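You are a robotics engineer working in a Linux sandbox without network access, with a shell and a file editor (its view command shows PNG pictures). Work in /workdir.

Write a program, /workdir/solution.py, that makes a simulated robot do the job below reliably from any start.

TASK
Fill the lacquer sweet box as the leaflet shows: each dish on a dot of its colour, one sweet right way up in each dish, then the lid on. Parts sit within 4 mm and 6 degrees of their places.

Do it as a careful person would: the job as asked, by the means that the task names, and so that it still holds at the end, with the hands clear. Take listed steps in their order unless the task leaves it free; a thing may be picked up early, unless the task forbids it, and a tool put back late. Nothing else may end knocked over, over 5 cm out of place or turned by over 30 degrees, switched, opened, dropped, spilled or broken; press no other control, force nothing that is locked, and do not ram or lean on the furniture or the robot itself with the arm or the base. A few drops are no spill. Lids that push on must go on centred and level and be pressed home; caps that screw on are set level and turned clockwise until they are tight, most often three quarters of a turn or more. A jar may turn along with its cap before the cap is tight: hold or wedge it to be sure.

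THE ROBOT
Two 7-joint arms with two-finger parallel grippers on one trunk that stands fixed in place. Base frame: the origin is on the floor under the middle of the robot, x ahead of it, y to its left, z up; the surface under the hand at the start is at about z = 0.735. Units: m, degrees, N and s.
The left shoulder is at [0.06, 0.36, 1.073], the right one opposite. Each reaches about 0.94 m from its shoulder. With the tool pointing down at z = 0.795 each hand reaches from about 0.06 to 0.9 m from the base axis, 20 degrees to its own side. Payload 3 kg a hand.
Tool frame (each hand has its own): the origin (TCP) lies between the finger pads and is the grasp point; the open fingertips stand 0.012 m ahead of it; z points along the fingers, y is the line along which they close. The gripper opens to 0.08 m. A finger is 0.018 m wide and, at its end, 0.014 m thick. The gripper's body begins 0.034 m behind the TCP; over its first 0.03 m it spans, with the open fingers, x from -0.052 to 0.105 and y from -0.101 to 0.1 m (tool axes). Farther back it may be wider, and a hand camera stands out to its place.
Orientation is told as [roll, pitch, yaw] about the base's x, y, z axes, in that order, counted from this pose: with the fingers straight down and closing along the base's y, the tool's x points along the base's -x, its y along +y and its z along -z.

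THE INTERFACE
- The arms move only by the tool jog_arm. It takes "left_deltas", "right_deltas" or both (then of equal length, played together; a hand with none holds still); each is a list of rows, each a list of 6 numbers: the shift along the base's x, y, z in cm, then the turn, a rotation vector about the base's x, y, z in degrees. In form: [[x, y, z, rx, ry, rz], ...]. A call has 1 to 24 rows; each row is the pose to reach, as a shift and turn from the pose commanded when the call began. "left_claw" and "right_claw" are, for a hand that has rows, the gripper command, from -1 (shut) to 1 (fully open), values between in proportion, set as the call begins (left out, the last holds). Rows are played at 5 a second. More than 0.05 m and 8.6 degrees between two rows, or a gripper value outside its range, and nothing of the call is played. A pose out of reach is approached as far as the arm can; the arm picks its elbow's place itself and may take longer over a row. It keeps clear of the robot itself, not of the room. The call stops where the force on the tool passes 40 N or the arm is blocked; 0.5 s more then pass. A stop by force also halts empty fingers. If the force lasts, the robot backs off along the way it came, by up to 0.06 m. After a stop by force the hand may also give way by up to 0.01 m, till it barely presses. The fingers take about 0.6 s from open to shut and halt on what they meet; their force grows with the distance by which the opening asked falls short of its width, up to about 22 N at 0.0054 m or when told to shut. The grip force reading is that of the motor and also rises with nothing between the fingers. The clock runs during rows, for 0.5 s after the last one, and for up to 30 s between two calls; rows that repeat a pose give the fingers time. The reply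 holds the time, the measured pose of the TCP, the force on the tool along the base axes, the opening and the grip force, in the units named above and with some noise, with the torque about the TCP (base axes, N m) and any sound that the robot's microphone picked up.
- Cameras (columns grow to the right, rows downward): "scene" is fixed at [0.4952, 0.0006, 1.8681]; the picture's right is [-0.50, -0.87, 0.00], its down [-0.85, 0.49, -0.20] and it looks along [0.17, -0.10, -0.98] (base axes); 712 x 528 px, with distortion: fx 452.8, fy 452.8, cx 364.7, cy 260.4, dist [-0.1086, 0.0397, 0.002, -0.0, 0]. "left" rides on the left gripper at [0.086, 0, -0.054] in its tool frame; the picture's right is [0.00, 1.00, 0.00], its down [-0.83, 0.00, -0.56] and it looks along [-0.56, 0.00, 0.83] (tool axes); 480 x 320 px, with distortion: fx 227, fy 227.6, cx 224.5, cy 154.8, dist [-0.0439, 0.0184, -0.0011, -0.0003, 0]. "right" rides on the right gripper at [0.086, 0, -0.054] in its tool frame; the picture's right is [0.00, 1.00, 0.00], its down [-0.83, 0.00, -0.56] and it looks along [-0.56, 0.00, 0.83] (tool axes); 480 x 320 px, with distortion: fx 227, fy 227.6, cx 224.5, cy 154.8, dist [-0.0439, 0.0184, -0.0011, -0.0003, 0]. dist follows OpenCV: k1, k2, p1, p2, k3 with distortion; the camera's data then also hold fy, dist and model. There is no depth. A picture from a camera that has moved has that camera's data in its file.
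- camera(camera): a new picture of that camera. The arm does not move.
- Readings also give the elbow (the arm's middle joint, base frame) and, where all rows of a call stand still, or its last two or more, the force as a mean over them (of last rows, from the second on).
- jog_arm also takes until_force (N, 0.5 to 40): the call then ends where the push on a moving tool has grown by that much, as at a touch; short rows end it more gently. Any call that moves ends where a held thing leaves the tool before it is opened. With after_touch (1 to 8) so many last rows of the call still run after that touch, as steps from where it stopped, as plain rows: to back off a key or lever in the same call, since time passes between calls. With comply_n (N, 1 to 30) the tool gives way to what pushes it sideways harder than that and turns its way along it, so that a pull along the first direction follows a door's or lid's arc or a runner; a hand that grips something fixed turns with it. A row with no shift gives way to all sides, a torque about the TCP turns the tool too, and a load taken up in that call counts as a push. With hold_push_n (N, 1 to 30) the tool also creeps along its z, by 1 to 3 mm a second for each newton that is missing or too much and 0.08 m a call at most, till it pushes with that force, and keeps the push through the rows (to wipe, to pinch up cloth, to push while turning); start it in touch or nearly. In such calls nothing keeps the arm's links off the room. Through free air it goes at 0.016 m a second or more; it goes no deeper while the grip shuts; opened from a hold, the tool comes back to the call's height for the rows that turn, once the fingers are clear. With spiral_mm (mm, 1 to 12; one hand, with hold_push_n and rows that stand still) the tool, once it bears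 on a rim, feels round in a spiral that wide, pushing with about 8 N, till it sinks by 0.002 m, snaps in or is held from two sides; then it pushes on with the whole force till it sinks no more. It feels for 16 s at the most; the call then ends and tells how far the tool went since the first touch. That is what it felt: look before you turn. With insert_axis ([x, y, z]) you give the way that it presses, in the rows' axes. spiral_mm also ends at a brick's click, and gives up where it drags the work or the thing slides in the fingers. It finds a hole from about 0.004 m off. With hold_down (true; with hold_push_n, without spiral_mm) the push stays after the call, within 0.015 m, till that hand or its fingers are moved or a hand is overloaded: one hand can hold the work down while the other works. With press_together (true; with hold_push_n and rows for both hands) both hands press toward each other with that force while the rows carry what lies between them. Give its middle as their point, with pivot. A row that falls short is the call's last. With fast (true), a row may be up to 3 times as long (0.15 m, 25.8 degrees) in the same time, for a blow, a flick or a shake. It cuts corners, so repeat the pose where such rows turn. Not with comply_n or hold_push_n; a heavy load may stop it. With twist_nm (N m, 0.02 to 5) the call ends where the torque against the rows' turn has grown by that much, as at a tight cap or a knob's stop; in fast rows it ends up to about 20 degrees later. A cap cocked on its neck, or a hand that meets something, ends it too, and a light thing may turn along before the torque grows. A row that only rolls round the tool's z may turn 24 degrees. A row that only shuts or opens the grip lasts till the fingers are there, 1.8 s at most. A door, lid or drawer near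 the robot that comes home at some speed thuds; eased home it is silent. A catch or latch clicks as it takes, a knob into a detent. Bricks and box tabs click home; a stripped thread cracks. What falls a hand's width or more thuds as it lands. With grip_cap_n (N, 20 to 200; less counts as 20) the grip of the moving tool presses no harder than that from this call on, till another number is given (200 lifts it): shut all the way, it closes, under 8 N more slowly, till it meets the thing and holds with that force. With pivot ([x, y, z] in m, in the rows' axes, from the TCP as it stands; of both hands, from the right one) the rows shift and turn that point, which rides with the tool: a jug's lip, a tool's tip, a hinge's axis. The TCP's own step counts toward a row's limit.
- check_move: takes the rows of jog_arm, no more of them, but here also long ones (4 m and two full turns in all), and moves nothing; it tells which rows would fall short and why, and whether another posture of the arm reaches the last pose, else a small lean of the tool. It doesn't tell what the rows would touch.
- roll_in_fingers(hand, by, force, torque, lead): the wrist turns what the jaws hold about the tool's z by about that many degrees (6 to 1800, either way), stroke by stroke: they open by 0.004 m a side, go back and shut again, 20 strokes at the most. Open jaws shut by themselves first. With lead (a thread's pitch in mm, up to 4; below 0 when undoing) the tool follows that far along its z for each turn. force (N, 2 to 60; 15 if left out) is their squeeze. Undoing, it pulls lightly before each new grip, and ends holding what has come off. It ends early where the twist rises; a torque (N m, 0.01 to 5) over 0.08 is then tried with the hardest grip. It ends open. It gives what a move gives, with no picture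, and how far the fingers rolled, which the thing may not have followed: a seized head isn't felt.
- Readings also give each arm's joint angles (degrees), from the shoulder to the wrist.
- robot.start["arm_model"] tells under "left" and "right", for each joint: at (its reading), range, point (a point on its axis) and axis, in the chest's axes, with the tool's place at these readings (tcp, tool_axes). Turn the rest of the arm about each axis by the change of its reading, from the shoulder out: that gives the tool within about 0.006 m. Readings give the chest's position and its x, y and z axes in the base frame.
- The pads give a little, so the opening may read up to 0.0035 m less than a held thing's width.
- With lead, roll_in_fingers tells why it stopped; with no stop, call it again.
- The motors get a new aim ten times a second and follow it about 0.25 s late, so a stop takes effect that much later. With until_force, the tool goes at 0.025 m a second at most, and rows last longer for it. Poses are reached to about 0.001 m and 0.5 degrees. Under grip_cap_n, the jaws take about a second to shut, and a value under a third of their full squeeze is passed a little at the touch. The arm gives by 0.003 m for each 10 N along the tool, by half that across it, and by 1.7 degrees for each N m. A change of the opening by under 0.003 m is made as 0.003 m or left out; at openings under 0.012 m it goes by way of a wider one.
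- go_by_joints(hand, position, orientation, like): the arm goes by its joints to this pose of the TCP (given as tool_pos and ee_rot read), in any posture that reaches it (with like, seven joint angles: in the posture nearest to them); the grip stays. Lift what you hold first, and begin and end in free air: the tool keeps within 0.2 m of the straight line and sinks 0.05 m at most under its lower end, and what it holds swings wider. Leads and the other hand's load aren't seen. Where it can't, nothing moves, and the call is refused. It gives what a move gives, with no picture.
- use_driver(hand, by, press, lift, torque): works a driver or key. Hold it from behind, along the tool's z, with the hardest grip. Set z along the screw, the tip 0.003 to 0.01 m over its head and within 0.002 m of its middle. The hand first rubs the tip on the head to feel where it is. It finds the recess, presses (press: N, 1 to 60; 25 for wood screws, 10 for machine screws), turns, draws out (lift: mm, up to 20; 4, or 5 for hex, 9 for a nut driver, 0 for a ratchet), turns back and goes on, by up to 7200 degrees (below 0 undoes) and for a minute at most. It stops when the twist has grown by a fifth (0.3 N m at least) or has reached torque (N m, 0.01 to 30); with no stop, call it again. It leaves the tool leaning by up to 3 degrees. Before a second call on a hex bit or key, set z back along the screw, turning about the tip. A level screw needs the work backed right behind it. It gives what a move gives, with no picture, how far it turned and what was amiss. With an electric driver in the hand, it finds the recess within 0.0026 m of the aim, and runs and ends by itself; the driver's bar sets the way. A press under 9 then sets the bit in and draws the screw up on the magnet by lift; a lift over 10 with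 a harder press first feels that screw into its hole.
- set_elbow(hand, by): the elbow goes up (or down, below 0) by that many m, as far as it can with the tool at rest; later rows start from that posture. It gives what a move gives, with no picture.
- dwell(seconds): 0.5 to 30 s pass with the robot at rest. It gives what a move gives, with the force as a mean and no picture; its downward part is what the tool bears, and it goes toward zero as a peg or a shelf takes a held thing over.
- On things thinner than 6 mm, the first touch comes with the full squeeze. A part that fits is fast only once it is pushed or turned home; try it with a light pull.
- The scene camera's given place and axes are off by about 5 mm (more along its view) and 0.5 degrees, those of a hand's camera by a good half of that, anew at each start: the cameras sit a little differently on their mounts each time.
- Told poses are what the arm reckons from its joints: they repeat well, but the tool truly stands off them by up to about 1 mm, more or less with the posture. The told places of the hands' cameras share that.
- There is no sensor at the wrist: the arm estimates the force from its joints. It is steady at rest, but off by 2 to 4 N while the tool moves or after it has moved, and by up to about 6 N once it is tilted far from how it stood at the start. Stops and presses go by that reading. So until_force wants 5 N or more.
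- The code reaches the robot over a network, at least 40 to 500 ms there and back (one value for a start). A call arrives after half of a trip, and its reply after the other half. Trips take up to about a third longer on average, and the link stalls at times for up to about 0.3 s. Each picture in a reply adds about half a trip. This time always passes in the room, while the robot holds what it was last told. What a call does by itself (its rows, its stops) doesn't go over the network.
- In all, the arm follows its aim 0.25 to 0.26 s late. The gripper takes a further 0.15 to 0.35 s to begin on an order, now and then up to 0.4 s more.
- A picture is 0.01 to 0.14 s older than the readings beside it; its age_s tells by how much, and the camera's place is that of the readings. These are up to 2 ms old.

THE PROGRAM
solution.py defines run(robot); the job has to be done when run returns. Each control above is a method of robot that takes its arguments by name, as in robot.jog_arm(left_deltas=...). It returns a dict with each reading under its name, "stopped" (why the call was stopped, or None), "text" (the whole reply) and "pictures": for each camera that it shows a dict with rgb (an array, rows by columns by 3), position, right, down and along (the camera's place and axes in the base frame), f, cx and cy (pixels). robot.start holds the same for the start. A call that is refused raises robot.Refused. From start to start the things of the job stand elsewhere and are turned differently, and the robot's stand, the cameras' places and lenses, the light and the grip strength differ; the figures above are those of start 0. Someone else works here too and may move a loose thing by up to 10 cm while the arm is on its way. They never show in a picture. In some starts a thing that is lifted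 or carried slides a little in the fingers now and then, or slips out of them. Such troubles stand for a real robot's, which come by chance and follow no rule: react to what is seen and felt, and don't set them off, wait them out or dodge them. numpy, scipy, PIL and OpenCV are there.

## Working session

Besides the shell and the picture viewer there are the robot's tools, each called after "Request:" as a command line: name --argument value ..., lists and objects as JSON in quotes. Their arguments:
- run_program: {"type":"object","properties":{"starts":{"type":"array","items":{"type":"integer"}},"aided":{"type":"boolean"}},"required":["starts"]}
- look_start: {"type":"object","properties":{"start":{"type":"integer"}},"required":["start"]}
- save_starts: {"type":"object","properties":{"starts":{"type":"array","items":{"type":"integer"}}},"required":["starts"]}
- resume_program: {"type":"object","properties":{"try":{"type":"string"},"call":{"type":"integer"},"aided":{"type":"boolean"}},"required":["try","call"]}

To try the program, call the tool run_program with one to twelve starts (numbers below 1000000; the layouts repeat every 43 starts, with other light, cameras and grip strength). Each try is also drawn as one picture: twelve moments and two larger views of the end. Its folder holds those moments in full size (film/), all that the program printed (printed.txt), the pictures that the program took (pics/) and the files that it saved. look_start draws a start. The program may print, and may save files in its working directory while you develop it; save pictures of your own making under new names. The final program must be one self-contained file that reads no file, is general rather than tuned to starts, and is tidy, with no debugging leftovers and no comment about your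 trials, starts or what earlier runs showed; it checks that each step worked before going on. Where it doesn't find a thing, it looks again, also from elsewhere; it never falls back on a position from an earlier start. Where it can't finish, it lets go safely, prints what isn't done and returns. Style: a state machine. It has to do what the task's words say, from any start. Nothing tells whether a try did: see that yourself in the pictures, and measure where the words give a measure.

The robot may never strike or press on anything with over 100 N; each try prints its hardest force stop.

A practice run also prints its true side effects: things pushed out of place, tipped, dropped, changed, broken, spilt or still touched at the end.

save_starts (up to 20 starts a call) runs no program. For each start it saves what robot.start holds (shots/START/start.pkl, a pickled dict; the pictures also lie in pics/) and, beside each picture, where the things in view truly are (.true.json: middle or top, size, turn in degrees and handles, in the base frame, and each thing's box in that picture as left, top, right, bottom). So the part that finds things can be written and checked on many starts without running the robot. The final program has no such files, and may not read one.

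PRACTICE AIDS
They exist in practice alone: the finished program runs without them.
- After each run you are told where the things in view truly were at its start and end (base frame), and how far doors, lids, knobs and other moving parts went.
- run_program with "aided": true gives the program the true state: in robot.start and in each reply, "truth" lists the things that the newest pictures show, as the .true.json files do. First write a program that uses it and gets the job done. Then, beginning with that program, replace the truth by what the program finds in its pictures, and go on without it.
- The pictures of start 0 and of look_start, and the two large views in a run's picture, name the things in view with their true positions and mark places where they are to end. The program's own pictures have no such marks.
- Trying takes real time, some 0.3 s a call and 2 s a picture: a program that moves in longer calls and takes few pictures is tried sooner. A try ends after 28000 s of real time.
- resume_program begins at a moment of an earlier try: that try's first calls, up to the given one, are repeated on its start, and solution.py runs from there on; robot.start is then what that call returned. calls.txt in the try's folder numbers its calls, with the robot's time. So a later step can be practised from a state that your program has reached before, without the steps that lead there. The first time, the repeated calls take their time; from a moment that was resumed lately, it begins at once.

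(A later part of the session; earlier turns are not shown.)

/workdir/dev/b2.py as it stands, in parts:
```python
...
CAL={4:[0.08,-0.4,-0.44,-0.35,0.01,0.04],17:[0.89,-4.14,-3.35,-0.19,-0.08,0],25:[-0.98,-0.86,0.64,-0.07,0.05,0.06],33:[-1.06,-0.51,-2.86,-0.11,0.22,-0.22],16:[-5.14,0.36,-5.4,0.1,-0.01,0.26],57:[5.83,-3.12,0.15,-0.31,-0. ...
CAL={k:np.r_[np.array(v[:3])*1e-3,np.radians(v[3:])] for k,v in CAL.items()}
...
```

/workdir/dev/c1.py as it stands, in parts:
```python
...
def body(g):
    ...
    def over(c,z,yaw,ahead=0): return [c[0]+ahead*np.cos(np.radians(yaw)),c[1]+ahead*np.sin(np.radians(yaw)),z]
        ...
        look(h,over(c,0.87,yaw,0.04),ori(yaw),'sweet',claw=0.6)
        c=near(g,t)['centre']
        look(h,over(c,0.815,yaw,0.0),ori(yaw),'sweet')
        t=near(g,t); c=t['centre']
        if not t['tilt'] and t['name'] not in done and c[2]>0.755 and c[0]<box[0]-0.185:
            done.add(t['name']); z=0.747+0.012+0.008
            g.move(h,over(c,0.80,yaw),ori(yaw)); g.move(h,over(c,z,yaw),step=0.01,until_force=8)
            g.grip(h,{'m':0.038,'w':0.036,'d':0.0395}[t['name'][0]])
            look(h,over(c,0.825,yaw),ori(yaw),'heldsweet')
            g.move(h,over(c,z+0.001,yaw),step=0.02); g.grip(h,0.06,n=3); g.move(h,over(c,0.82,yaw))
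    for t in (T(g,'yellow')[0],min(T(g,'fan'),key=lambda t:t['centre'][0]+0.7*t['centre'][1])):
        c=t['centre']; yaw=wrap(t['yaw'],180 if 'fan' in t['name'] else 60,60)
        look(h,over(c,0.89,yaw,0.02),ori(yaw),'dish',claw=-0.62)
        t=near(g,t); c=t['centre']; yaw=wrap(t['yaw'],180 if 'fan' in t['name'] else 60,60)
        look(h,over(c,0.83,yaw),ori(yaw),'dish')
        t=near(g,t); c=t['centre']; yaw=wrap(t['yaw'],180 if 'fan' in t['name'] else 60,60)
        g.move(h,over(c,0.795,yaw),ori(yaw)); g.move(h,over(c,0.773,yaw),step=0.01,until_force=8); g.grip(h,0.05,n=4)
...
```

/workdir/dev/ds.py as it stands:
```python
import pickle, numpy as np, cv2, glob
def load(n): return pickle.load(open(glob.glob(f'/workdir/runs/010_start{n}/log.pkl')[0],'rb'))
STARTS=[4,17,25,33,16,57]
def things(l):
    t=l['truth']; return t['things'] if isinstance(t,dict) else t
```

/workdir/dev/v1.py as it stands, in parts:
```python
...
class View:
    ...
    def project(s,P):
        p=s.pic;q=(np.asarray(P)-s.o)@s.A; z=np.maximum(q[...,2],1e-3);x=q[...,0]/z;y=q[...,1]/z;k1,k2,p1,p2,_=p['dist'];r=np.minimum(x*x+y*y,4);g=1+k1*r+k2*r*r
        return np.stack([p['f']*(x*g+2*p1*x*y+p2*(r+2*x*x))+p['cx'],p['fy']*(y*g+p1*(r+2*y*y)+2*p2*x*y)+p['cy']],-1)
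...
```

View /tmp/a.png

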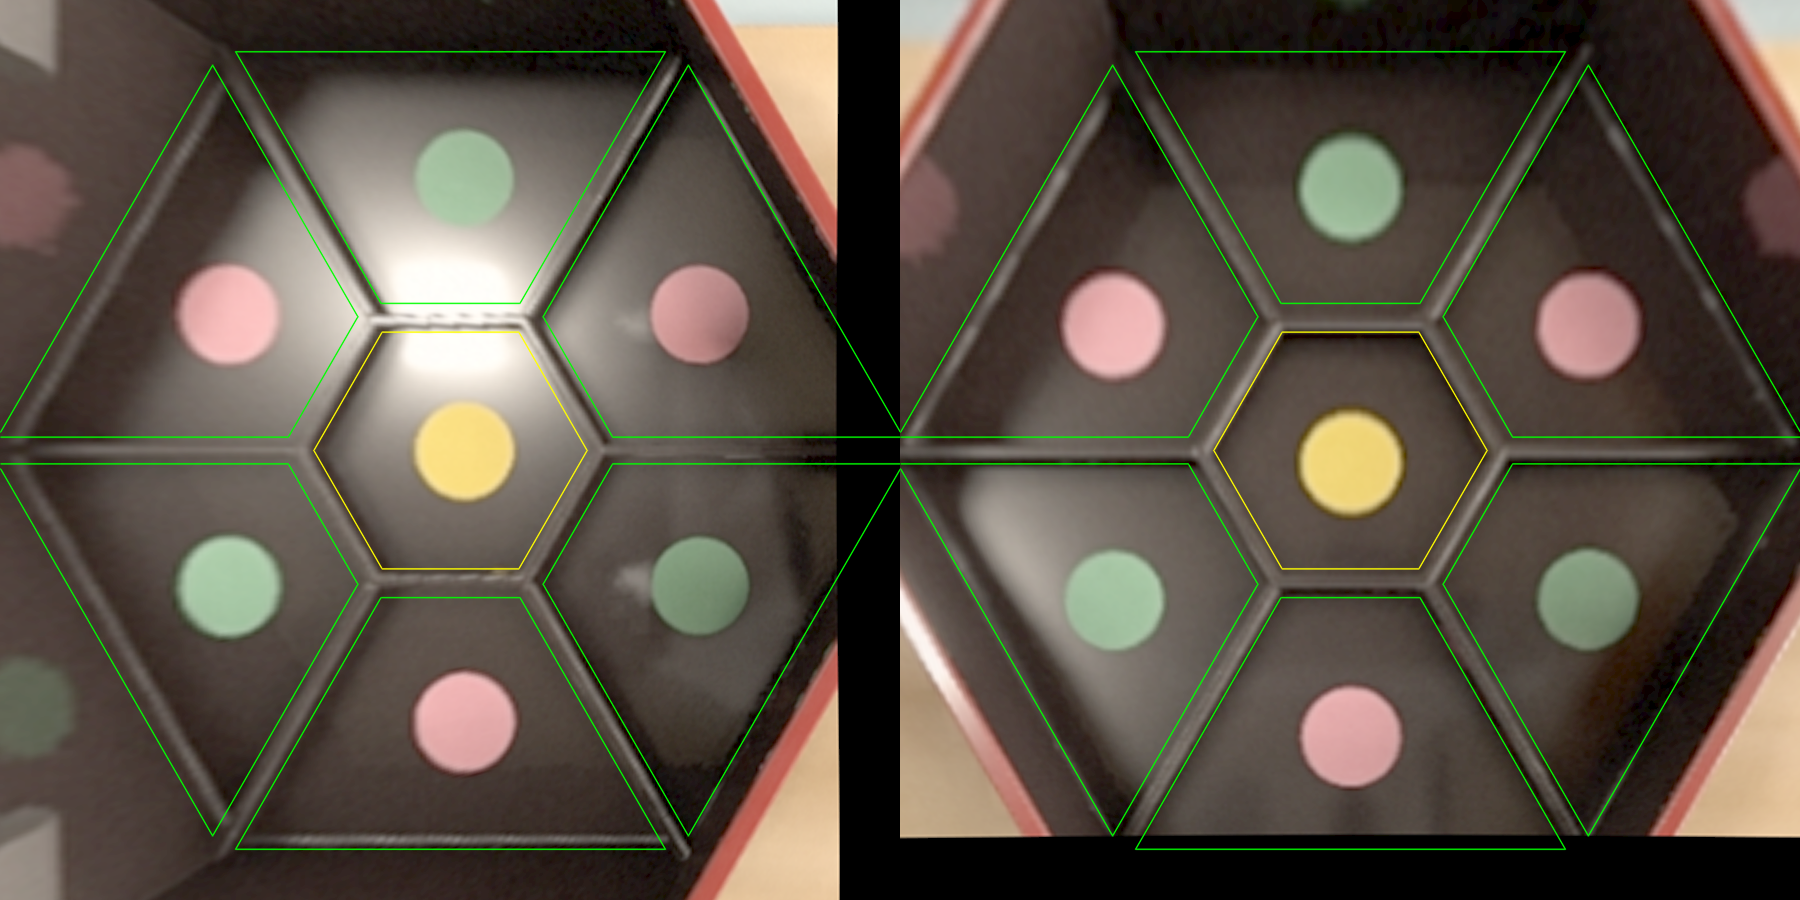

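```bash
cd /workdir; python3 - <<'E'
import sys; sys.path.insert(0,'dev')
from b2 import *
rows=[]
for st in (4,16,25,57):
    L=load(st); a=[];b=[]
    for i,l in enumerate(L):
        if l['tag'] not in('sweet','heldsweet') or l['state']['right_tool_pos'][2]>0.83: continue
        v=View(l['pic'],l['state'],'right','tool'); v.fix(CAL[st])
        T=[t for t in things(l) if any(k in t['name'] for k in('moon','pastry','persim'))]
        t=min(T,key=lambda t:np.hypot(*(np.array(t['centre'][:2])-v.tp[:2])))
        u=v.project(t['centre']); w=70 if l['tag']=='heldsweet' else 55
        im=cv2.getRectSubPix(l['pic']['rgb'],(2*w,2*w),tuple(map(float,u))).astype(np.float32)
        R,G,B=im[...,0],im[...,1],im[...,2]; y=(R-B)/(R+G+B+30)
        c=cv2.resize(im[...,::-1].astype(np.uint8),(180,180),interpolation=cv2.INTER_CUBIC); cv2.putText(c,str(t['tilt']),(3,14),0,0.5,(255,0,0),1)
        a.append(c); b.append(cv2.resize(cv2.cvtColor(np.clip(50+400*y,0,255).astype(np.uint8),8),(180,180)))
    while len(a)<10: a.append(a[0]*0); b.append(a[0]*0)
    rows+=[np.hstack(a[:10]),np.hstack(b[:10])]
cv2.imwrite('/tmp/a.png',np.vstack(rows))
E
```

```text
(no output)
```

View /tmp/a.png

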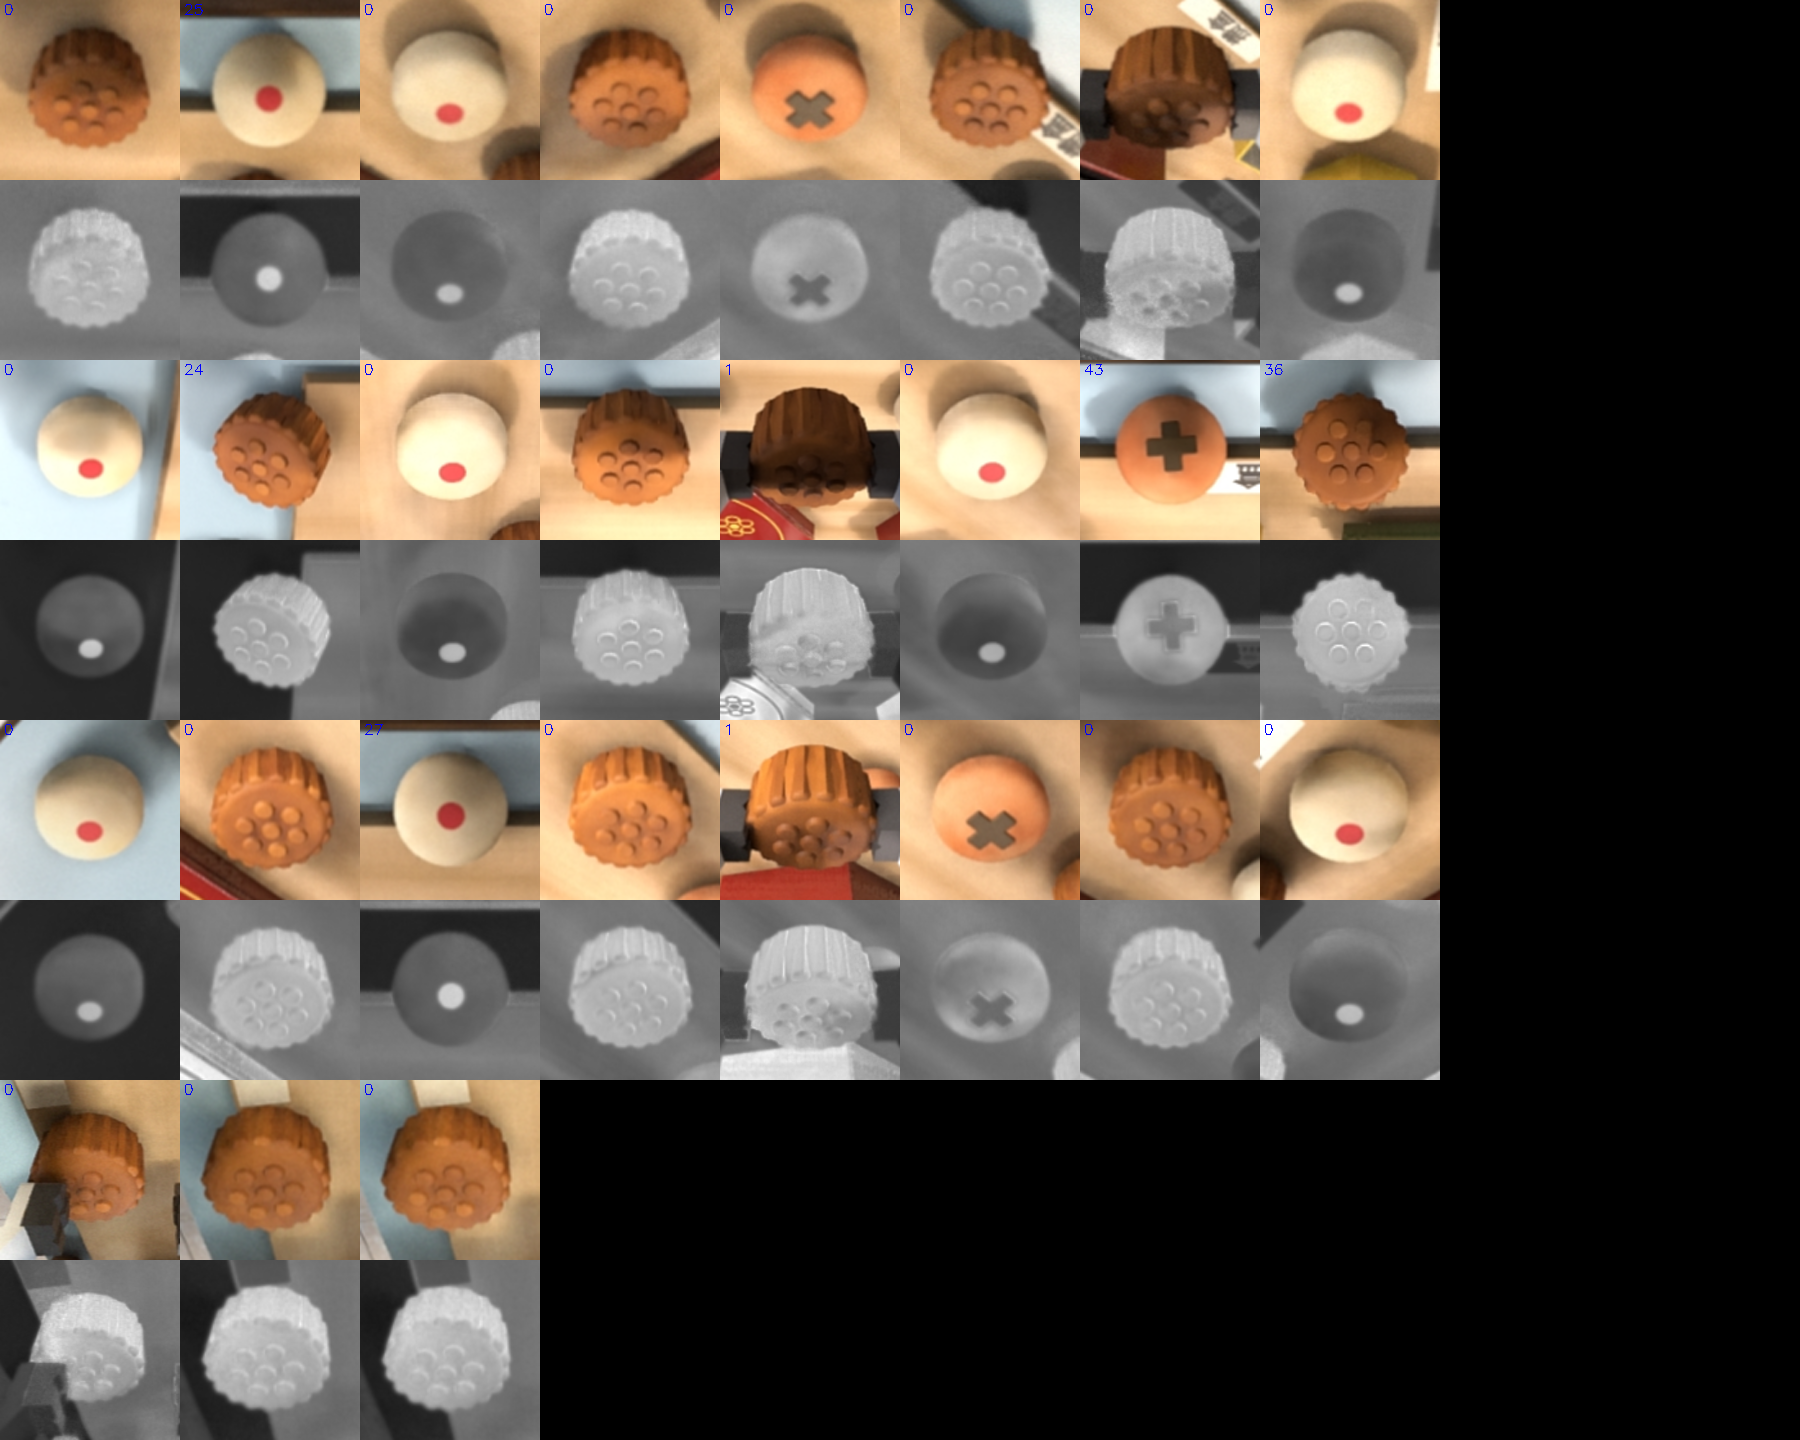

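```bash
cd /workdir; mkdir -p src; cat > src/p1.py <<'E'
"""Fill the lacquer sweet box: seven dishes, one sweet in each, then the lid.

Units are metres and degrees, in the base frame. The pose of a thing is that of
the middle of its top face; a fan dish's x axis points to its wide side.
"""
from dataclasses import dataclass, field
from itertools import product

import cv2
import numpy as np
from scipy.spatial.transform import Rotation

# ---------------------------------------------------------------- the things

TABLE_Z = 0.735
BOARD_Z = 0.747
BOX_FLOOR_Z = 0.753
DISH_FLOOR = 0.003
DOT_RADIUS, DOT_RING, DOT_DEPTH = 0.0122, 0.0679, 0.0393
FAN_RING = 0.0655                   # from the box's middle to a seated fan dish's
DISH_TAPER = 0.0018
BOARD_HALF = np.array([0.17, 0.45])

DISHES = ("yellow", "pink", "green")
SWEETS = ("mooncake", "pastry", "persimmon")
FILLING = {"pink": "mooncake", "green": "pastry", "yellow": "persimmon"}

HEIGHT = {"board": 0.012, "box": 0.046, "lid": 0.016, "yellow": 0.028, "pink": 0.028,
          "green": 0.028, "mooncake": 0.024, "pastry": 0.025, "persimmon": 0.021}
RADIUS = {"mooncake": 0.021, "pastry": 0.0225, "persimmon": 0.022}
ROUNDING = {"mooncake": 0.003, "pastry": 0.011, "persimmon": 0.009}
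SYMMETRY = {"board": 180, "box": 120, "lid": 60, "yellow": 60, "pink": 360, "green": 360}
UP = np.array([0.0, 0.0, 1.0])


def heading(angle):
    """Level unit vectors at these angles from the x axis."""
    a = np.radians(angle)
    return np.stack([np.cos(a), np.sin(a), np.zeros_like(a)], -1)


def about(axis, angle):
    return Rotation.from_euler(axis, angle, degrees=True).as_matrix()


def turned(vector):
    return Rotation.from_rotvec(vector).as_matrix()


def wrap(angle, period=360.0, middle=0.0):
    return (angle - middle + period / 2) % period - period / 2 + middle


def unit(v):
    return v / (np.linalg.norm(v, axis=-1, keepdims=True) + 1e-12)


def apart(a, b):
    """Level distance between two points."""
    return float(np.hypot(a[0] - b[0], a[1] - b[1]))


def at_height(point, z):
    return np.array([point[0], point[1], z])


class Polygon:
    """A convex outline, given by the direction and the distance of each side."""

    def __init__(self, angles, distances, wall=0.0):
        self.angles = np.array(angles, float)
        self.normals = heading(self.angles)
        self.distances = np.array(distances, float)
        self.wall = wall

    def corners(self, inset=0.0, z=0.0):
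        """Corner k is where side k begins."""
        n, d = self.normals[:, :2], self.distances - inset
        return np.array([[*np.linalg.solve([n[k - 1], n[k]], [d[k - 1], d[k]]), z]
                         for k in range(len(d))])

    def outside(self, points):
        """How far the points lie beyond the outline; negative within it."""
        return (points @ self.normals.T - self.distances).max(-1)


SIX = np.arange(6) * 60.0
FAN = Polygon([0, 120, 180, 240], [0.03215, 0.03155, 0.03215, 0.03155], 0.00265)
SHAPE = {"pink": FAN, "green": FAN,
         "yellow": Polygon(SIX, [0.0304] * 6, 0.0026),
         "box": Polygon(SIX, [0.10255] * 6, 0.0047),
         "lid": Polygon(SIX, [0.1095] * 6),
         "board": Polygon([0, 90, 180, 270], np.tile(BOARD_HALF, 2))}


@dataclass(eq=False)
class Thing:
    kind: str
    top: np.ndarray
    axes: np.ndarray = field(default_factory=lambda: np.eye(3))
    match: float = 0.0      # share of the outline in view that a picture confirmed
    shown: float = 0.0      # share of the outline that was in view

    @property
    def yaw(self):
        return float(np.degrees(np.arctan2(self.axes[1, 0], self.axes[0, 0])))

    @property
    def tilt(self):
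        return float(np.degrees(np.arccos(min(1.0, self.axes[2, 2]))))

    @property
    def middle(self):
        return self.top - self.axes[:, 2] * HEIGHT[self.kind] / 2

    def to_base(self, points):
        return self.top + np.asarray(points) @ self.axes.T

    def to_own(self, points):
        return (np.asarray(points) - self.top) @ self.axes

    def outside(self, points):
        """Level distance of the points from the thing; negative over it."""
        points = np.asarray(points)
        if self.kind in SWEETS:
            return np.linalg.norm((points - self.middle)[..., :2], axis=-1) - RADIUS[self.kind]
        return SHAPE[self.kind].outside((points - self.top) @ about("z", self.yaw))

    def hull(self):
        """Points whose convex hull holds the thing."""
        ring = (RADIUS[self.kind] * heading(np.arange(0, 360, 30)) if self.kind in SWEETS
                else SHAPE[self.kind].corners())
        return self.to_base(np.vstack([ring, ring - UP * HEIGHT[self.kind]]))


def standing(kind, point, yaw=0.0, support=BOARD_Z):
    return Thing(kind, at_height(point, support + HEIGHT[kind]), about("z", yaw))
E
cat > src/p2.py <<'E'


# ---------------------------------------------------------------- pictures

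# A picture is split into three planes: tint (green against magenta, blind to
# wood, white and black), warmth (red against blue, blind to shade) and light.
TINT, WARMTH, LIGHT = np.eye(3)
ANY_CONTRAST = np.zeros(3)
COLOUR = {"yellow": TINT, "green": TINT, "pink": -TINT, "box": -TINT, "lid": -TINT}


class View:
    """A hand camera's picture with the pose of the tool that carried it."""

    def __init__(self, picture, tcp, tool, opening, mount):
        rgb = np.asarray(picture["rgb"], np.float32)
        red, green, blue = rgb[..., 0], rgb[..., 1], rgb[..., 2]
        total = red + green + blue
        self.planes = np.dstack([green - 0.55 * red - 0.45 * blue,
                                 200 * (red - blue) / (total + 30), total / 10])
        self.focus = np.array([picture["f"], picture.get("fy", picture["f"])])
        self.centre = np.array([picture["cx"], picture["cy"]])
        self.distortion = picture.get("dist", [0.0] * 5)[:4]
        self.tcp, self.tool = tcp, tool
        self.set_mount(*mount)
        self.clear = np.ones(total.shape, np.float32)
        for side in (-1, 1):
            pad = product((-0.012, 0.012), (-0.003, 0.018), (-0.012, 0.016))
            shank = [*product((-0.012, 0.012), (-0.003, 0.018), (-0.006,)),
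                     *product((-0.016, 0.016), (0.012, 0.055), (-0.045,))]
            for block in (list(pad), shank):
                self.hide(tcp + ((np.array(block) + [0, opening / 2, 0]) * [1, side, 1]) @ tool.T)

    def set_mount(self, place, axes):
        self.eye, self.axes = self.tcp + self.tool @ place, self.tool @ axes

    def project(self, points):
        q = (points - self.eye) @ self.axes
        xy = np.clip(q[..., :2] / np.maximum(q[..., 2:], 1e-3), -2.5, 2.5)
        x, y = xy[..., 0], xy[..., 1]
        k1, k2, p1, p2 = self.distortion
        r = x * x + y * y
        gain = 1 + k1 * r + k2 * r * r
        bent = np.stack([x * gain + 2 * p1 * x * y + p2 * (r + 2 * x * x),
                         y * gain + 2 * p2 * x * y + p1 * (r + 2 * y * y)], -1)
        return bent * self.focus + self.centre

    def hide(self, points):
        """Leave out the part of the picture that lies behind these points' hull."""
        cv2.fillConvexPoly(self.clear, cv2.convexHull(self.project(points).astype(np.int32)), 0)

    def read(self, pixels):
        """The planes at a grid of pixels, and whether each pixel is in plain view."""
        u, v = np.moveaxis(pixels.astype(np.float32), -1, 0)
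        return (cv2.remap(self.planes, u, v, cv2.INTER_LINEAR),
                cv2.remap(self.clear, u, v, cv2.INTER_LINEAR) > 0.99)

    def find_edges(self, points, along, outward, colour, reach):
        """Look across each outline point for the step in colour that belongs to it."""
        pixels = self.project(points)
        tangent = unit(self.project(points + 2e-4 * along) - pixels)
        normal = tangent[:, ::-1] * [1, -1]
        normal *= np.sign(((self.project(points + 2e-4 * outward) - pixels) * normal).sum(1))[:, None]
        offsets = np.arange(-reach - 2, reach + 2.1, 0.5)
        lines = pixels[:, None] + offsets[:, None] * normal[:, None]
        profile, clear = self.read(lines)
        for side in (-1, 1):
            profile += self.read(lines + side * tangent[:, None])[0]
        steps = (profile[:, :-2] - profile[:, 2:]) / 3
        strength = np.where(colour.any(1)[:, None], (steps * colour[:, None]).sum(2),
                            np.linalg.norm(steps, axis=2))
        strength = cv2.GaussianBlur(strength, (7, 1), 1.0)
        offsets = offsets[1:-1]
        nearness = 1 - 0.3 * (offsets / (reach + 1)) ** 2
        best = np.argmax((strength * nearness)[:, 2:-2], 1) + 2
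        before, peak, after = (strength[np.arange(len(best)), best + k] for k in (-1, 0, 1))
        shift = offsets[best] + 0.25 * (before - after) / np.minimum(before - 2 * peak + after, -1e-6)
        clear = clear.all(1)
        found = clear & (peak > 2.0) & (peak >= before) & (peak >= after)
        return pixels + shift[:, None] * normal, normal, found, clear


# An outline is an array of rows: point, direction along the edge, direction out
# of the coloured side, and the colour of that side.

def line(start, end, outward, colour, spacing):
    count = max(4, int(np.linalg.norm(end - start) / spacing))
    points = start + np.linspace(0.08, 0.92, count)[:, None] * (end - start)
    return np.hstack([points, np.tile([*unit(end - start), *outward, *colour], (count, 1))])


def circle(middle, radius, colour, count=20):
    angles = np.arange(count) * 360 / count
    return np.hstack([middle + radius * heading(angles), heading(angles + 90), heading(angles),
                      np.tile(colour, (count, 1))])


def walls_outline(kind, eye):
    shape, colour, height = SHAPE[kind], COLOUR[kind], HEIGHT[kind]
    spacing = 0.002 if kind in DISHES else 0.004
    rim, inner = shape.corners(), shape.corners(shape.wall)
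    foot = shape.corners(DISH_TAPER if kind in DISHES else 0.0, -height)
    slope = (shape.normals @ eye - shape.distances) / max(eye[2], 0.01)
    hidden = slope < (DISH_TAPER / height if kind in DISHES else 0.0) + 0.02
    rows = []
    for k, normal in enumerate(shape.normals):
        j = (k + 1) % len(rim)
        if shape.wall:
            rows.append(line(inner[k], inner[j], -normal, colour, spacing))
        if hidden[k]:
            rows.append(line(rim[k], rim[j], normal, colour, spacing))
        elif slope[k] > 0.3 and kind != "box":
            rows.append(line(foot[k], foot[j], normal, colour, spacing))
            for corner, other, neighbour in ((k, j, k - 1), (j, k, j)):
                if hidden[neighbour]:
                    rows.append(line(foot[corner], rim[corner], unit(rim[corner] - rim[other]),
                                     colour, spacing))
    return rows


def sweet_outline(kind, eye):
    radius, rounding, half = RADIUS[kind], ROUNDING[kind], HEIGHT[kind] / 2
    sight = eye + half * UP
    toward = unit(sight)
    first = unit(np.cross(toward, [1.0, 0.01, 0.0]))
    round_about = heading(np.arange(0, 360, 7.5)) @ [first, np.cross(toward, first), toward]
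    outward = unit(round_about + toward * radius / np.linalg.norm(sight))
    points = ((radius - rounding) * unit(outward * [1, 1, 0]) + rounding * outward
              + ((half - rounding) * np.sign(outward[:, 2:]) - half) * UP)
    colour = ANY_CONTRAST if kind == "pastry" else WARMTH
    rows = [np.hstack([points, np.cross(toward, round_about), outward, np.tile(colour, (48, 1))])]
    if kind == "pastry":
        rows.append(circle(np.zeros(3), 0.005, -TINT, 32))
    return rows


def outline(kind, eye, dots=()):
    """The edges that a thing shows to an eye, in the thing's own frame."""
    if kind in SWEETS:
        return np.vstack(sweet_outline(kind, eye))
    if kind == "board":
        corners = SHAPE[kind].corners()
        return np.vstack([line(corners[k], corners[(k + 1) % 4], normal, WARMTH, 0.01)
                          for k, normal in enumerate(SHAPE[kind].normals)])
    rows = walls_outline(kind, eye)
    if kind == "lid":
        rows += [circle(np.zeros(3), 0.0968, TINT, 72), circle(np.zeros(3), 0.0948, -TINT, 72)]
        rows += [circle(0.062 * heading(angle), 0.004, TINT, 10) for angle in SIX]
    for colour, place in dots:
        rows.append(circle(place - DOT_DEPTH * UP, DOT_RADIUS, COLOUR[colour]))
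    return np.vstack(rows)


# How far a fit may move a pose: x, y, z, and the turns about them in radians.
LEVEL = np.array([0.05, 0.05, 0.0, 0.0, 0.0, 0.5])
LOOSE = np.array([0.05, 0.05, 0.01, 0.15, 0.15, 0.5])
GRIPPED = np.array([0.005, 0.005, 0.005, 0.03, 0.03, 0.1])
MOUNT = np.array([0.005, 0.005, 0.005, 0.01, 0.01, 0.01])


def fit(thing, views, slack=LEVEL, reaches=(6, 4, 2, 2), dots=(), mount=None):
    """Fit a thing's outline to pictures. With a mount, fit that too and return both."""
    slack = np.r_[slack, np.zeros(6) if mount is None else MOUNT]
    free = np.flatnonzero(slack)

    def posed(x):
        new_mount = mount and (mount[0] + x[6:9], turned(x[9:]) @ mount[1])
        for view in views if mount else ():
            view.set_mount(*new_mount)
        return Thing(thing.kind, thing.top + x[:3], turned(x[3:6]) @ thing.axes), new_mount

    def misses(x):
        guess = posed(x)[0]
        return np.concatenate([((view.project(guess.to_base(points)) - edge) * normal).sum(1)
                               for view, points, edge, normal in pairs])

    x = np.zeros(12)
    for reach in reaches:
        guess, pairs, in_view, total = posed(x)[0], [], 0, 0
        for view in views:
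            rows = outline(thing.kind, guess.to_own(view.eye), dots)
            edge, normal, found, clear = view.find_edges(
                guess.to_base(rows[:, :3]), rows[:, 3:6] @ guess.axes.T,
                rows[:, 6:9] @ guess.axes.T, rows[:, 9:], reach)
            pairs.append((view, rows[found, :3], edge[found], normal[found]))
            in_view, total = in_view + clear.sum(), total + len(rows)
        for _ in range(4):
            miss = misses(x)
            slopes = np.stack([(misses(x + 1e-6 * np.eye(12)[k]) - miss) / 1e-6 for k in free], 1)
            weighted = slopes.T / (1 + (miss / max(0.5, reach / 3)) ** 2)
            prior = slack[free] ** -2.0
            x[free] -= np.linalg.solve(weighted @ slopes + np.diag(prior), weighted @ miss + prior * x[free])
    miss = misses(x)
    result, new_mount = posed(x)
    result.match = float((np.abs(miss) < (1.6 if thing.kind in SWEETS else 1.0)).sum() / max(in_view, 1))
    result.shown = in_view / total
    return (result, new_mount) if mount else result


# ---------------------------------------------------------------- finding things

class Plan:
    """Pictures laid onto a level plane, as a map of square cells."""

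    def __init__(self, views, middle, half, z, cell):
        self.cell = cell
        x, y = (middle[k] + np.arange(-half[k], half[k], cell) for k in (0, 1))
        self.points = np.stack([*np.meshgrid(x, y, indexing="ij"), np.full((len(x), len(y)), z)], -1)
        self.planes = np.zeros(self.points.shape, np.float32)
        self.clear = np.zeros(self.points.shape[:2], bool)
        for view in views:
            planes, clear = view.read(view.project(self.points))
            self.planes[clear] = planes[clear]
            self.clear |= clear
        self.tint, self.warmth, self.light = np.moveaxis(self.planes, -1, 0)

    def stencil(self, half):
        """Offsets of the cells of a square stencil from its middle."""
        steps = np.arange(-int(half / self.cell), int(half / self.cell) + 1) * self.cell
        return np.stack([*np.meshgrid(steps, steps, indexing="ij"), np.zeros((len(steps),) * 2)], -1)

    def contrast(self, values, plus, minus):
        """Mean of the values under one mask less their mean under another, at each cell."""
        kernel = (plus / plus.sum() - minus / minus.sum()).astype(np.float32)
        return cv2.filter2D((values * self.clear).astype(np.float32), -1, kernel,
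                            borderType=cv2.BORDER_CONSTANT)

    def peaks(self, score, least, spacing, most):
        score = score.copy()
        for _ in range(most):
            cell = np.unravel_index(np.argmax(score), score.shape)
            if score[cell] < least:
                return
            yield cell
            score[np.linalg.norm(self.points - self.points[cell], axis=-1) < spacing] = -np.inf

    def match_shape(self, kind, values, plus, minus, yaws, least, most):
        """Poses where the values are high in one band round the outline and low in another."""
        shape = SHAPE[kind]
        size = np.linalg.norm(shape.corners(), axis=1).max()
        offsets = self.stencil(size + max(minus[1], 0) + self.cell)
        scores = []
        for yaw in yaws:
            beyond = shape.outside(offsets @ about("z", yaw))
            scores.append(self.contrast(values, *((beyond >= low) & (beyond <= high)
                                                  for low, high in (plus, minus))))
        scores = np.array(scores)
        return [Thing(kind, self.points[cell], about("z", yaws[scores[:, cell[0], cell[1]].argmax()]))
                for cell in self.peaks(scores.max(0), least, 0.7 * size, most)]


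def slots_of(box_yaw_colour="green"):
    """Colour and place of the seven dots, in the frame of a box whose x axis points to green."""
    return [("yellow", np.zeros(3))] + [(("green", "pink")[k % 2], DOT_RING * heading(SIX[k]))
                                        for k in range(6)]


DOTS = slots_of()
SEARCH = (0.3, 0.42)


def confirmed(things, least=0.6):
    return sorted((t for t in things if t.match > least and t.shown > 0.45),
                  key=lambda t: -t.match * t.shown)


def search_plan(view, z, cell):
    """A plan of the part of a level plane that a picture shows best."""
    ahead = view.axes[:, 2] * (z - view.eye[2]) / min(view.axes[2, 2], -0.3)
    half = np.clip(1.25 * np.linalg.norm(ahead), 0.2, 0.45)
    return Plan([view], view.eye + ahead, (half, half), z, cell)


def find_box(view):
    plan = search_plan(view, BOARD_Z + HEIGHT["box"], 0.003)
    guesses = plan.match_shape("box", np.clip(-plan.tint / 30, 0, 1), (-0.005, 0.0), (-0.02, -0.01),
                               np.arange(-30, 30, 4.0), 0.25, 2)
    fits = []
    for guess in guesses:
        rim = fit(guess, [view], reaches=(8, 5, 3))
        fits += [fit(Thing("box", rim.top, about("z", turn) @ rim.axes), [view], dots=DOTS)
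                 for turn in (0, 60)]
    return confirmed(fits, 0.4)[:1]


def find_lid(view, support=BOARD_Z):
    plan = search_plan(view, support + HEIGHT["lid"], 0.004)
    guesses = plan.match_shape("lid", np.clip(-plan.tint / 25, 0, 1), (-0.04, 0.0), (0.008, 0.02),
                               np.arange(-30, 30, 5.0), 0.35, 2)
    return confirmed([fit(guess, [view], reaches=(12, 8, 4, 2, 2)) for guess in guesses], 0.45)[:1]


def find_board(views, near):
    plan = Plan(views, near, (0.45, 0.75), BOARD_Z, 0.01)
    guess = plan.match_shape("board", np.clip(plan.warmth / 20, 0, 1), (-0.03, 0.0), (0.005, 0.03),
                             np.arange(-30, 31, 2.0), -np.inf, 1)[0]
    return fit(guess, views, reaches=(14, 8, 4, 3))


def rim_warmth(dish, view):
    shape = SHAPE[dish.kind]
    corners = shape.corners(shape.wall / 2)
    points = np.linspace(corners, np.roll(corners, 1, 0), 8)
    planes, clear = view.read(view.project(dish.to_base(points)))
    return np.median(planes[clear][:, 1])


def find_dishes(view, kinds=DISHES, slack=LEVEL, support=BOARD_Z):
    plan = search_plan(view, support + HEIGHT["pink"], 0.002)
    found = []
    for kind in kinds:
        values = np.clip(plan.planes @ COLOUR[kind] / 20, -0.3, 1)
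        guesses = plan.match_shape(kind, values, (-0.003, 0.0), (-0.011, -0.006),
                                   np.arange(0, SYMMETRY[kind], 6.0), 0.2, 5)
        fits = confirmed(fit(guess, [view], slack) for guess in guesses)
        found += [dish for dish in fits
                  if kind == "pink" or (rim_warmth(dish, view) > 27) == (kind == "yellow")]
    return found


def has_calyx(sweet, view):
    """A persimmon bears a dull cross where a mooncake is warm all over."""
    toward = unit(view.eye - sweet.middle)
    first = unit(np.cross(toward, [1.0, 0.01, 0.0]))
    disc = heading(np.arange(0, 360, 15.0)) @ [first, np.cross(toward, first), toward]
    points = sweet.middle + np.sqrt(np.linspace(0.01, 1, 12))[:, None, None] * 0.015 * disc
    planes, clear = view.read(view.project(points))
    low, usual = np.percentile(planes[..., 1][clear], (5, 70))
    return low < 0.72 * usual


def find_sweets(view, support=BOARD_Z):
    plan = search_plan(view, support + 0.014, 0.002)
    radius = np.linalg.norm(plan.stencil(0.038), axis=-1)
    hue = plan.tint / (plan.light + 3)
    orange = np.clip((plan.warmth - 50) / 14, 0, 1) * (hue > -0.95) * (hue < 0.15)
    score = plan.contrast(orange, radius < 0.02, (radius > 0.03) & (radius < 0.038))
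    found = []
    for cell in plan.peaks(score, 0.35, 0.035, 7):
        sweet = fit(standing("mooncake", plan.points[cell], support=support), [view], reaches=(10, 6, 3))
        if sweet.shown > 0.6 and has_calyx(sweet, view):
            sweet = fit(standing("persimmon", sweet.top, support=support), [view])
        found.append(sweet)
    plan = search_plan(view, support + HEIGHT["pastry"], 0.0015)
    radius = np.linalg.norm(plan.stencil(0.015), axis=-1)
    ring = (radius > 0.008) & (radius < 0.015)
    red = np.clip(-plan.tint / (plan.light + 3), 0, 1)
    score = plan.contrast(red, radius < 0.004, ring)
    score -= 4 * cv2.filter2D(red, -1, ring.astype(np.float32) / ring.sum())
    for cell in plan.peaks(score, 0.3, 0.035, 5):
        found.append(fit(standing("pastry", plan.points[cell], support=support), [view]))
    return found
E
cat > dev/tv.py <<'E'
import sys,os; os.environ['OMP_NUM_THREADS']='1'; os.environ['OPENBLAS_NUM_THREADS']='1'; sys.path.insert(0,'/workdir/dev')
from ds import *
exec(open('/workdir/src/p1.py').read()+open('/workdir/src/p2.py').read())
np.set_printoptions(suppress=True,linewidth=200,precision=2)
R0=np.diag([-1.,1,-1])
CAL={4:[0.08,-0.4,-0.44,-0.35,0.01,0.04],17:[0.89,-4.14,-3.35,-0.19,-0.08,0],25:[-0.98,-0.86,0.64,-0.07,0.05,0.06],33:[-1.06,-0.51,-2.86,-0.11,0.22,-0.22],16:[-5.14,0.36,-5.4,0.1,-0.01,0.26],57:[5.83,-3.12,0.15,-0.31,-0.12,0.48]}
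def mk(pic,state,h,c=None):
    tp=np.array(state[h+'_tool_pos']); tR=Rotation.from_euler('xyz',state[h+'_ee_rot'],degrees=True).as_matrix()@R0
    A=np.array([pic['right'],pic['down'],pic['along']]).T; u,_,vt=np.linalg.svd(A); M=tR.T@u@vt; p=np.array([0.0862,0,-0.0545])
    if c is not None: c=np.array(c); p=p+M@c[:3]*1e-3; M=M@turned(np.radians(c[3:]))
    return View(pic,tp,tR,state[h+'_opening'],(p,M))
KIND={'pink fan dish':'pink','green fan dish':'green','yellow six-sided dish':'yellow','mooncake':'mooncake','white pastry':'pastry','dried persimmon':'persimmon','lacquer lid':'lid','lacquer sweet box':'box','sweet box board':'board'}
def truths(T): return [(KIND[t['name']],t) for t in T if t['name'] in KIND]
E
cat > dev/t1.py <<'E'
from tv import *
import time
def evaluate(v,T,label,box=None,verbose=True):
    T=truths(T); t0=time.time()
    F=find_box(v)+find_lid(v)+find_dishes(v)+find_sweets(v); out=[]
    B=[t for k,t in T if k=='board']
    if B and not any(k=='box' for k,t in T): T.append(('box',dict(centre=np.array(B[0]['centre'])+[0.058,0,0.03],yaw=-90,tilt=0)))
    used=set()
    for f in F:
        c=[(apart(t['centre'],f.top),i) for i,(k,t) in enumerate(T) if k==f.kind]
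        d,i=min(c) if c else (9,-1)
        if d<0.03: used.add(i); out.append(('hit',label,f.kind,f.match,f.shown,d,T[i][1]['tilt'],f))
        else: out.append(('false',label,f.kind,f.match,f.shown,d,0,f))
    for i,(k,t) in enumerate(T):
        if i in used or k=='board': continue
        th=Thing(k,np.array(t['centre'])+UP*HEIGHT[k]/2,about('z',t['yaw']+270)); cl=v.read(v.project(th.hull())[None])[1]
        if cl.all(): out.append(('miss',label,k,0,0,apart(v.eye,th.top)/(v.eye[2]-th.top[2]),t['tilt'],th))
    return out
if __name__=='__main__':
    out=[]; t0=time.time(); n=0
    if sys.argv[1]=='ds':
      for st in STARTS:
        for i,l in enumerate(load(st)):
            if l['cam']=='right' and l['tag'] in('survey','dish','sweet') and (l['tag']=='survey' or i%3==0) and (st!=57 or i<20):
                out+=evaluate(mk(l['pic'],l['state'],'right',CAL[st]),things(l),(st,i)); n+=1
    else:
      import json
      for st in range(45):
        S=pickle.load(open(f'/workdir/shots/{st}/start.pkl','rb')); T=[]
        for f in glob.glob(f'/workdir/shots/{st}/pics/*.true.json'):
            for t in json.load(open(f))['things']:
                if not any(u['centre']==t['centre'] for u in T): T.append(t)
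        for h in('left','right'): out+=evaluate(mk(S['pictures'][h],S,h),T,(st,h)); n+=1
    print('s/pic',(time.time()-t0)/n)
    pickle.dump([o[:7]+(o[7].top,) for o in out],open(f'/tmp/ev_{sys.argv[1]}.pkl','wb'))
    for k in HEIGHT:
        H=np.array([o[3:6] for o in out if o[0]=='hit' and o[2]==k]); 
        if not len(H): continue
        print(k,'hits',len(H),'match pct',np.percentile(H[:,0],[0,5,25,50]),'d mm',np.percentile(H[:,2]*1e3,[50,90,100]))
        M=[o for o in out if o[0]=='miss' and o[2]==k]; print('   miss',len(M),[(o[1],round(float(o[5]),1),o[6]) for o in sorted(M,key=lambda o:o[5])[:8]])
        M=[o for o in out if o[0]=='false' and o[2]==k]; print('   false',len(M),[(o[1],round(o[3],2),round(float(o[4]),2),o[7].top[:2].round(2).tolist()) for o in sorted(M,key=lambda o:-o[3]*o[4])[:6]])
E
cd dev; (python3 t1.py ds > /tmp/o1 2>&1 &  python3 t1.py shots > /tmp/o2 2>&1; wait); cat /tmp/o1 /tmp/o2
```

```text
s/pic 1.2837428031144318
box hits 9 match pct [0.65 0.68 0.76 0.84] d mm [0.75 1.25 1.27]
   miss 0 []
   false 15 [((33, 8), 0.94, 0.88, [0.7, -0.13]), ((25, 8), 0.86, 0.88, [0.7, -0.23]), ((33, 7), 0.91, 0.76, [0.7, -0.13]), ((17, 7), 0.88, 0.78, [0.7, -0.28]), ((57, 7), 0.89, 0.76, [0.8, -0.23]), ((25, 7), 0.87, 0.76, [0.7, -0.23])]
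lid hits 14 match pct [0.46 0.46 0.49 0.51] d mm [1.07 2.01 2.48]
   miss 5 [((33, 6), 0.7, 0), ((4, 6), 0.7, 0), ((57, 6), 0.7, 0), ((17, 6), 0.7, 0), ((25, 6), 0.7, 0)]
   false 0 []
yellow hits 18 match pct [0.62 0.63 0.78 0.87] d mm [0.6  0.96 1.42]
   miss 2 [((16, 30), 0.4, 0), ((16, 8), 0.5, 0)]
   false 0 []
pink hits 26 match pct [0.61 0.61 0.73 0.78] d mm [0.91 1.71 1.89]
   miss 5 [((4, 7), 0.6, 0), ((4, 7), 0.7, 0), ((16, 33), 0.7, 0), ((4, 8), 1.1, 0), ((16, 33), 1.7, 0)]
   false 0 []
green hits 42 match pct [0.61 0.62 0.71 0.73] d mm [0.88 1.88 4.1 ]
   miss 3 [((4, 7), 0.2, 0), ((4, 7), 0.8, 0), ((4, 30), 1.1, 0)]
   false 0 []
mooncake hits 72 match pct [0.   0.34 0.82 0.92] d mm [ 0.65  2.77 20.15]
   miss 2 [((25, 8), 1.0, 0), ((16, 24), 2.1, 36)]
   false 58 [((4, 8), 0.52, 1.0, [0.85, -0.56]), ((4, 8), 0.46, 1.0, [0.84, -0.6]), ((17, 33), 0.46, 1.0, [0.27, 0.25]), ((25, 33), 0.46, 1.0, [0.28, 0.3]), ((57, 8), 0.44, 1.0, [0.81, -0.61]), ((57, 18), 0.44, 1.0, [0.53, -0.35])]
pastry hits 59 match pct [0.19 0.33 0.5  0.74] d mm [ 1.02  6.85 19.1 ]
   miss 2 [((57, 15), 2.4, 39), ((57, 18), 2.4, 39)]
   false 6 [((33, 8), 0.64, 0.45, [1.02, -0.04]), ((17, 21), 0.33, 0.61, [0.77, -0.71]), ((25, 7), 0.35, 0.54, [0.81, 0.25]), ((4, 8), 0.58, 0.24, [1.11, -0.05]), ((25, 30), 0.39, 0.29, [0.84, -0.12]), ((16, 27), 0.09, 0.4, [0.58, 0.06])]
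persimmon hits 12 match pct [0.18 0.29 0.39 0.64] d mm [2.58 3.87 4.79]
   miss 8 [((16, 8), 0.1, 43), ((33, 6), 0.2, 41), ((25, 8), 0.3, 0), ((25, 24), 0.3, 0), ((16, 24), 0.7, 43), ((4, 6), 0.7, 0), ((25, 6), 0.7, 0), ((25, 21), 0.8, 0)]
   false 69 [((17, 6), 0.71, 1.0, [0.66, -0.53]), ((25, 8), 0.65, 1.0, [0.56, -0.56]), ((33, 6), 0.62, 1.0, [0.73, -0.37]), ((17, 18), 0.54, 1.0, [0.69, -0.66]), ((16, 6), 0.54, 1.0, [0.73, -0.45]), ((57, 8), 0.54, 1.0, [0.76, -0.48])]
s/pic 2.360806616147359
box hits 72 match pct [0.51 0.59 0.66 0.71] d mm [4.27 7.3  9.86]
   miss 0 []
   false 5 [((27, 'right'), 0.89, 0.82, [0.8, -0.13]), ((24, 'right'), 0.73, 1.0, [0.8, -0.18]), ((40, 'right'), 0.76, 0.87, [0.8, -0.13]), ((27, 'left'), 0.68, 0.56, [0.8, -0.13]), ((40, 'left'), 0.66, 0.49, [0.8, -0.13])]
lid hits 23 match pct [0.46 0.46 0.48 0.53] d mm [ 3.21  7.62 10.43]
   miss 5 [((32, 'right'), 0.8, 0), ((1, 'right'), 0.8, 0), ((33, 'right'), 0.8, 0), ((11, 'right'), 0.9, 0), ((35, 'right'), 1.0, 0)]
   false 0 []
yellow hits 26 match pct [0.62 0.62 0.66 0.69] d mm [3.7  5.33 7.15]
   miss 44 [((35, 'right'), 0.4, 0), ((21, 'right'), 0.5, 0), ((41, 'right'), 0.5, 0), ((18, 'right'), 0.6, 0), ((38, 'right'), 0.6, 0), ((15, 'right'), 0.6, 0), ((37, 'right'), 0.6, 0), ((44, 'right'), 0.6, 0)]
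   false 0 []
pink hits 153 match pct [0.6  0.62 0.66 0.71] d mm [ 3.52  7.51 13.5 ]
   miss 43 [((34, 'left'), 0.2, 0), ((44, 'left'), 0.3, 0), ((6, 'left'), 0.3, 0), ((4, 'left'), 0.3, 0), ((0, 'left'), 0.4, 0), ((3, 'left'), 0.4, 0), ((32, 'left'), 0.6, 0), ((12, 'left'), 0.6, 0)]
   false 0 []
green hits 161 match pct [0.6  0.61 0.65 0.71] d mm [ 3.46  7.45 12.41]
   miss 39 [((17, 'left'), 0.4, 0), ((34, 'left'), 0.4, 0), ((28, 'left'), 0.5, 0), ((37, 'left'), 0.5, 0), ((42, 'left'), 0.5, 0), ((20, 'left'), 0.5, 0), ((18, 'left'), 0.6, 0), ((0, 'left'), 0.6, 0)]
   false 0 []
mooncake hits 101 match pct [0.   0.83 0.9  0.95] d mm [ 3.88  7.05 14.  ]
   miss 3 [((29, 'right'), 0.5, 0), ((5, 'right'), 0.9, 0), ((9, 'right'), 1.0, 31)]
   false 78 [((19, 'right'), 0.92, 1.0, [1.05, -0.12]), ((20, 'right'), 0.83, 1.0, [0.62, -0.36]), ((43, 'right'), 0.77, 1.0, [0.65, -0.28]), ((4, 'right'), 0.67, 1.0, [0.64, -0.36]), ((3, 'right'), 0.62, 1.0, [0.74, -0.45]), ((20, 'right'), 0.62, 1.0, [0.71, -0.18])]
pastry hits 104 match pct [0.36 0.45 0.7  0.8 ] d mm [ 3.96  9.89 20.33]
   miss 0 []
   false 60 [((31, 'left'), 0.64, 1.0, [0.68, 0.51]), ((44, 'right'), 0.62, 1.0, [1.1, -0.06]), ((39, 'left'), 0.61, 1.0, [0.59, 0.43]), ((19, 'left'), 0.6, 1.0, [0.55, 0.57]), ((19, 'left'), 0.6, 1.0, [0.64, 0.58]), ((10, 'left'), 0.69, 0.85, [0.58, 0.69])]
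persimmon hits 7 match pct [0.17 0.3  0.72 0.83] d mm [4.74 9.5  9.68]
   miss 31 [((25, 'right'), 0.1, 0), ((26, 'right'), 0.2, 0), ((18, 'right'), 0.2, 36), ((12, 'right'), 0.2, 25), ((37, 'right'), 0.2, 0), ((44, 'right'), 0.2, 0), ((15, 'right'), 0.3, 0), ((39, 'right'), 0.3, 0)]
   false 147 [((9, 'right'), 0.71, 1.0, [0.57, -0.69]), ((44, 'right'), 0.71, 1.0, [1.1, -0.19]), ((3, 'right'), 0.69, 1.0, [0.8, -0.36]), ((38, 'left'), 0.67, 1.0, [1.22, 0.29]), ((5, 'right'), 0.65, 1.0, [0.58, -0.63]), ((23, 'right'), 0.65, 1.0, [0.73, -0.47])]
```

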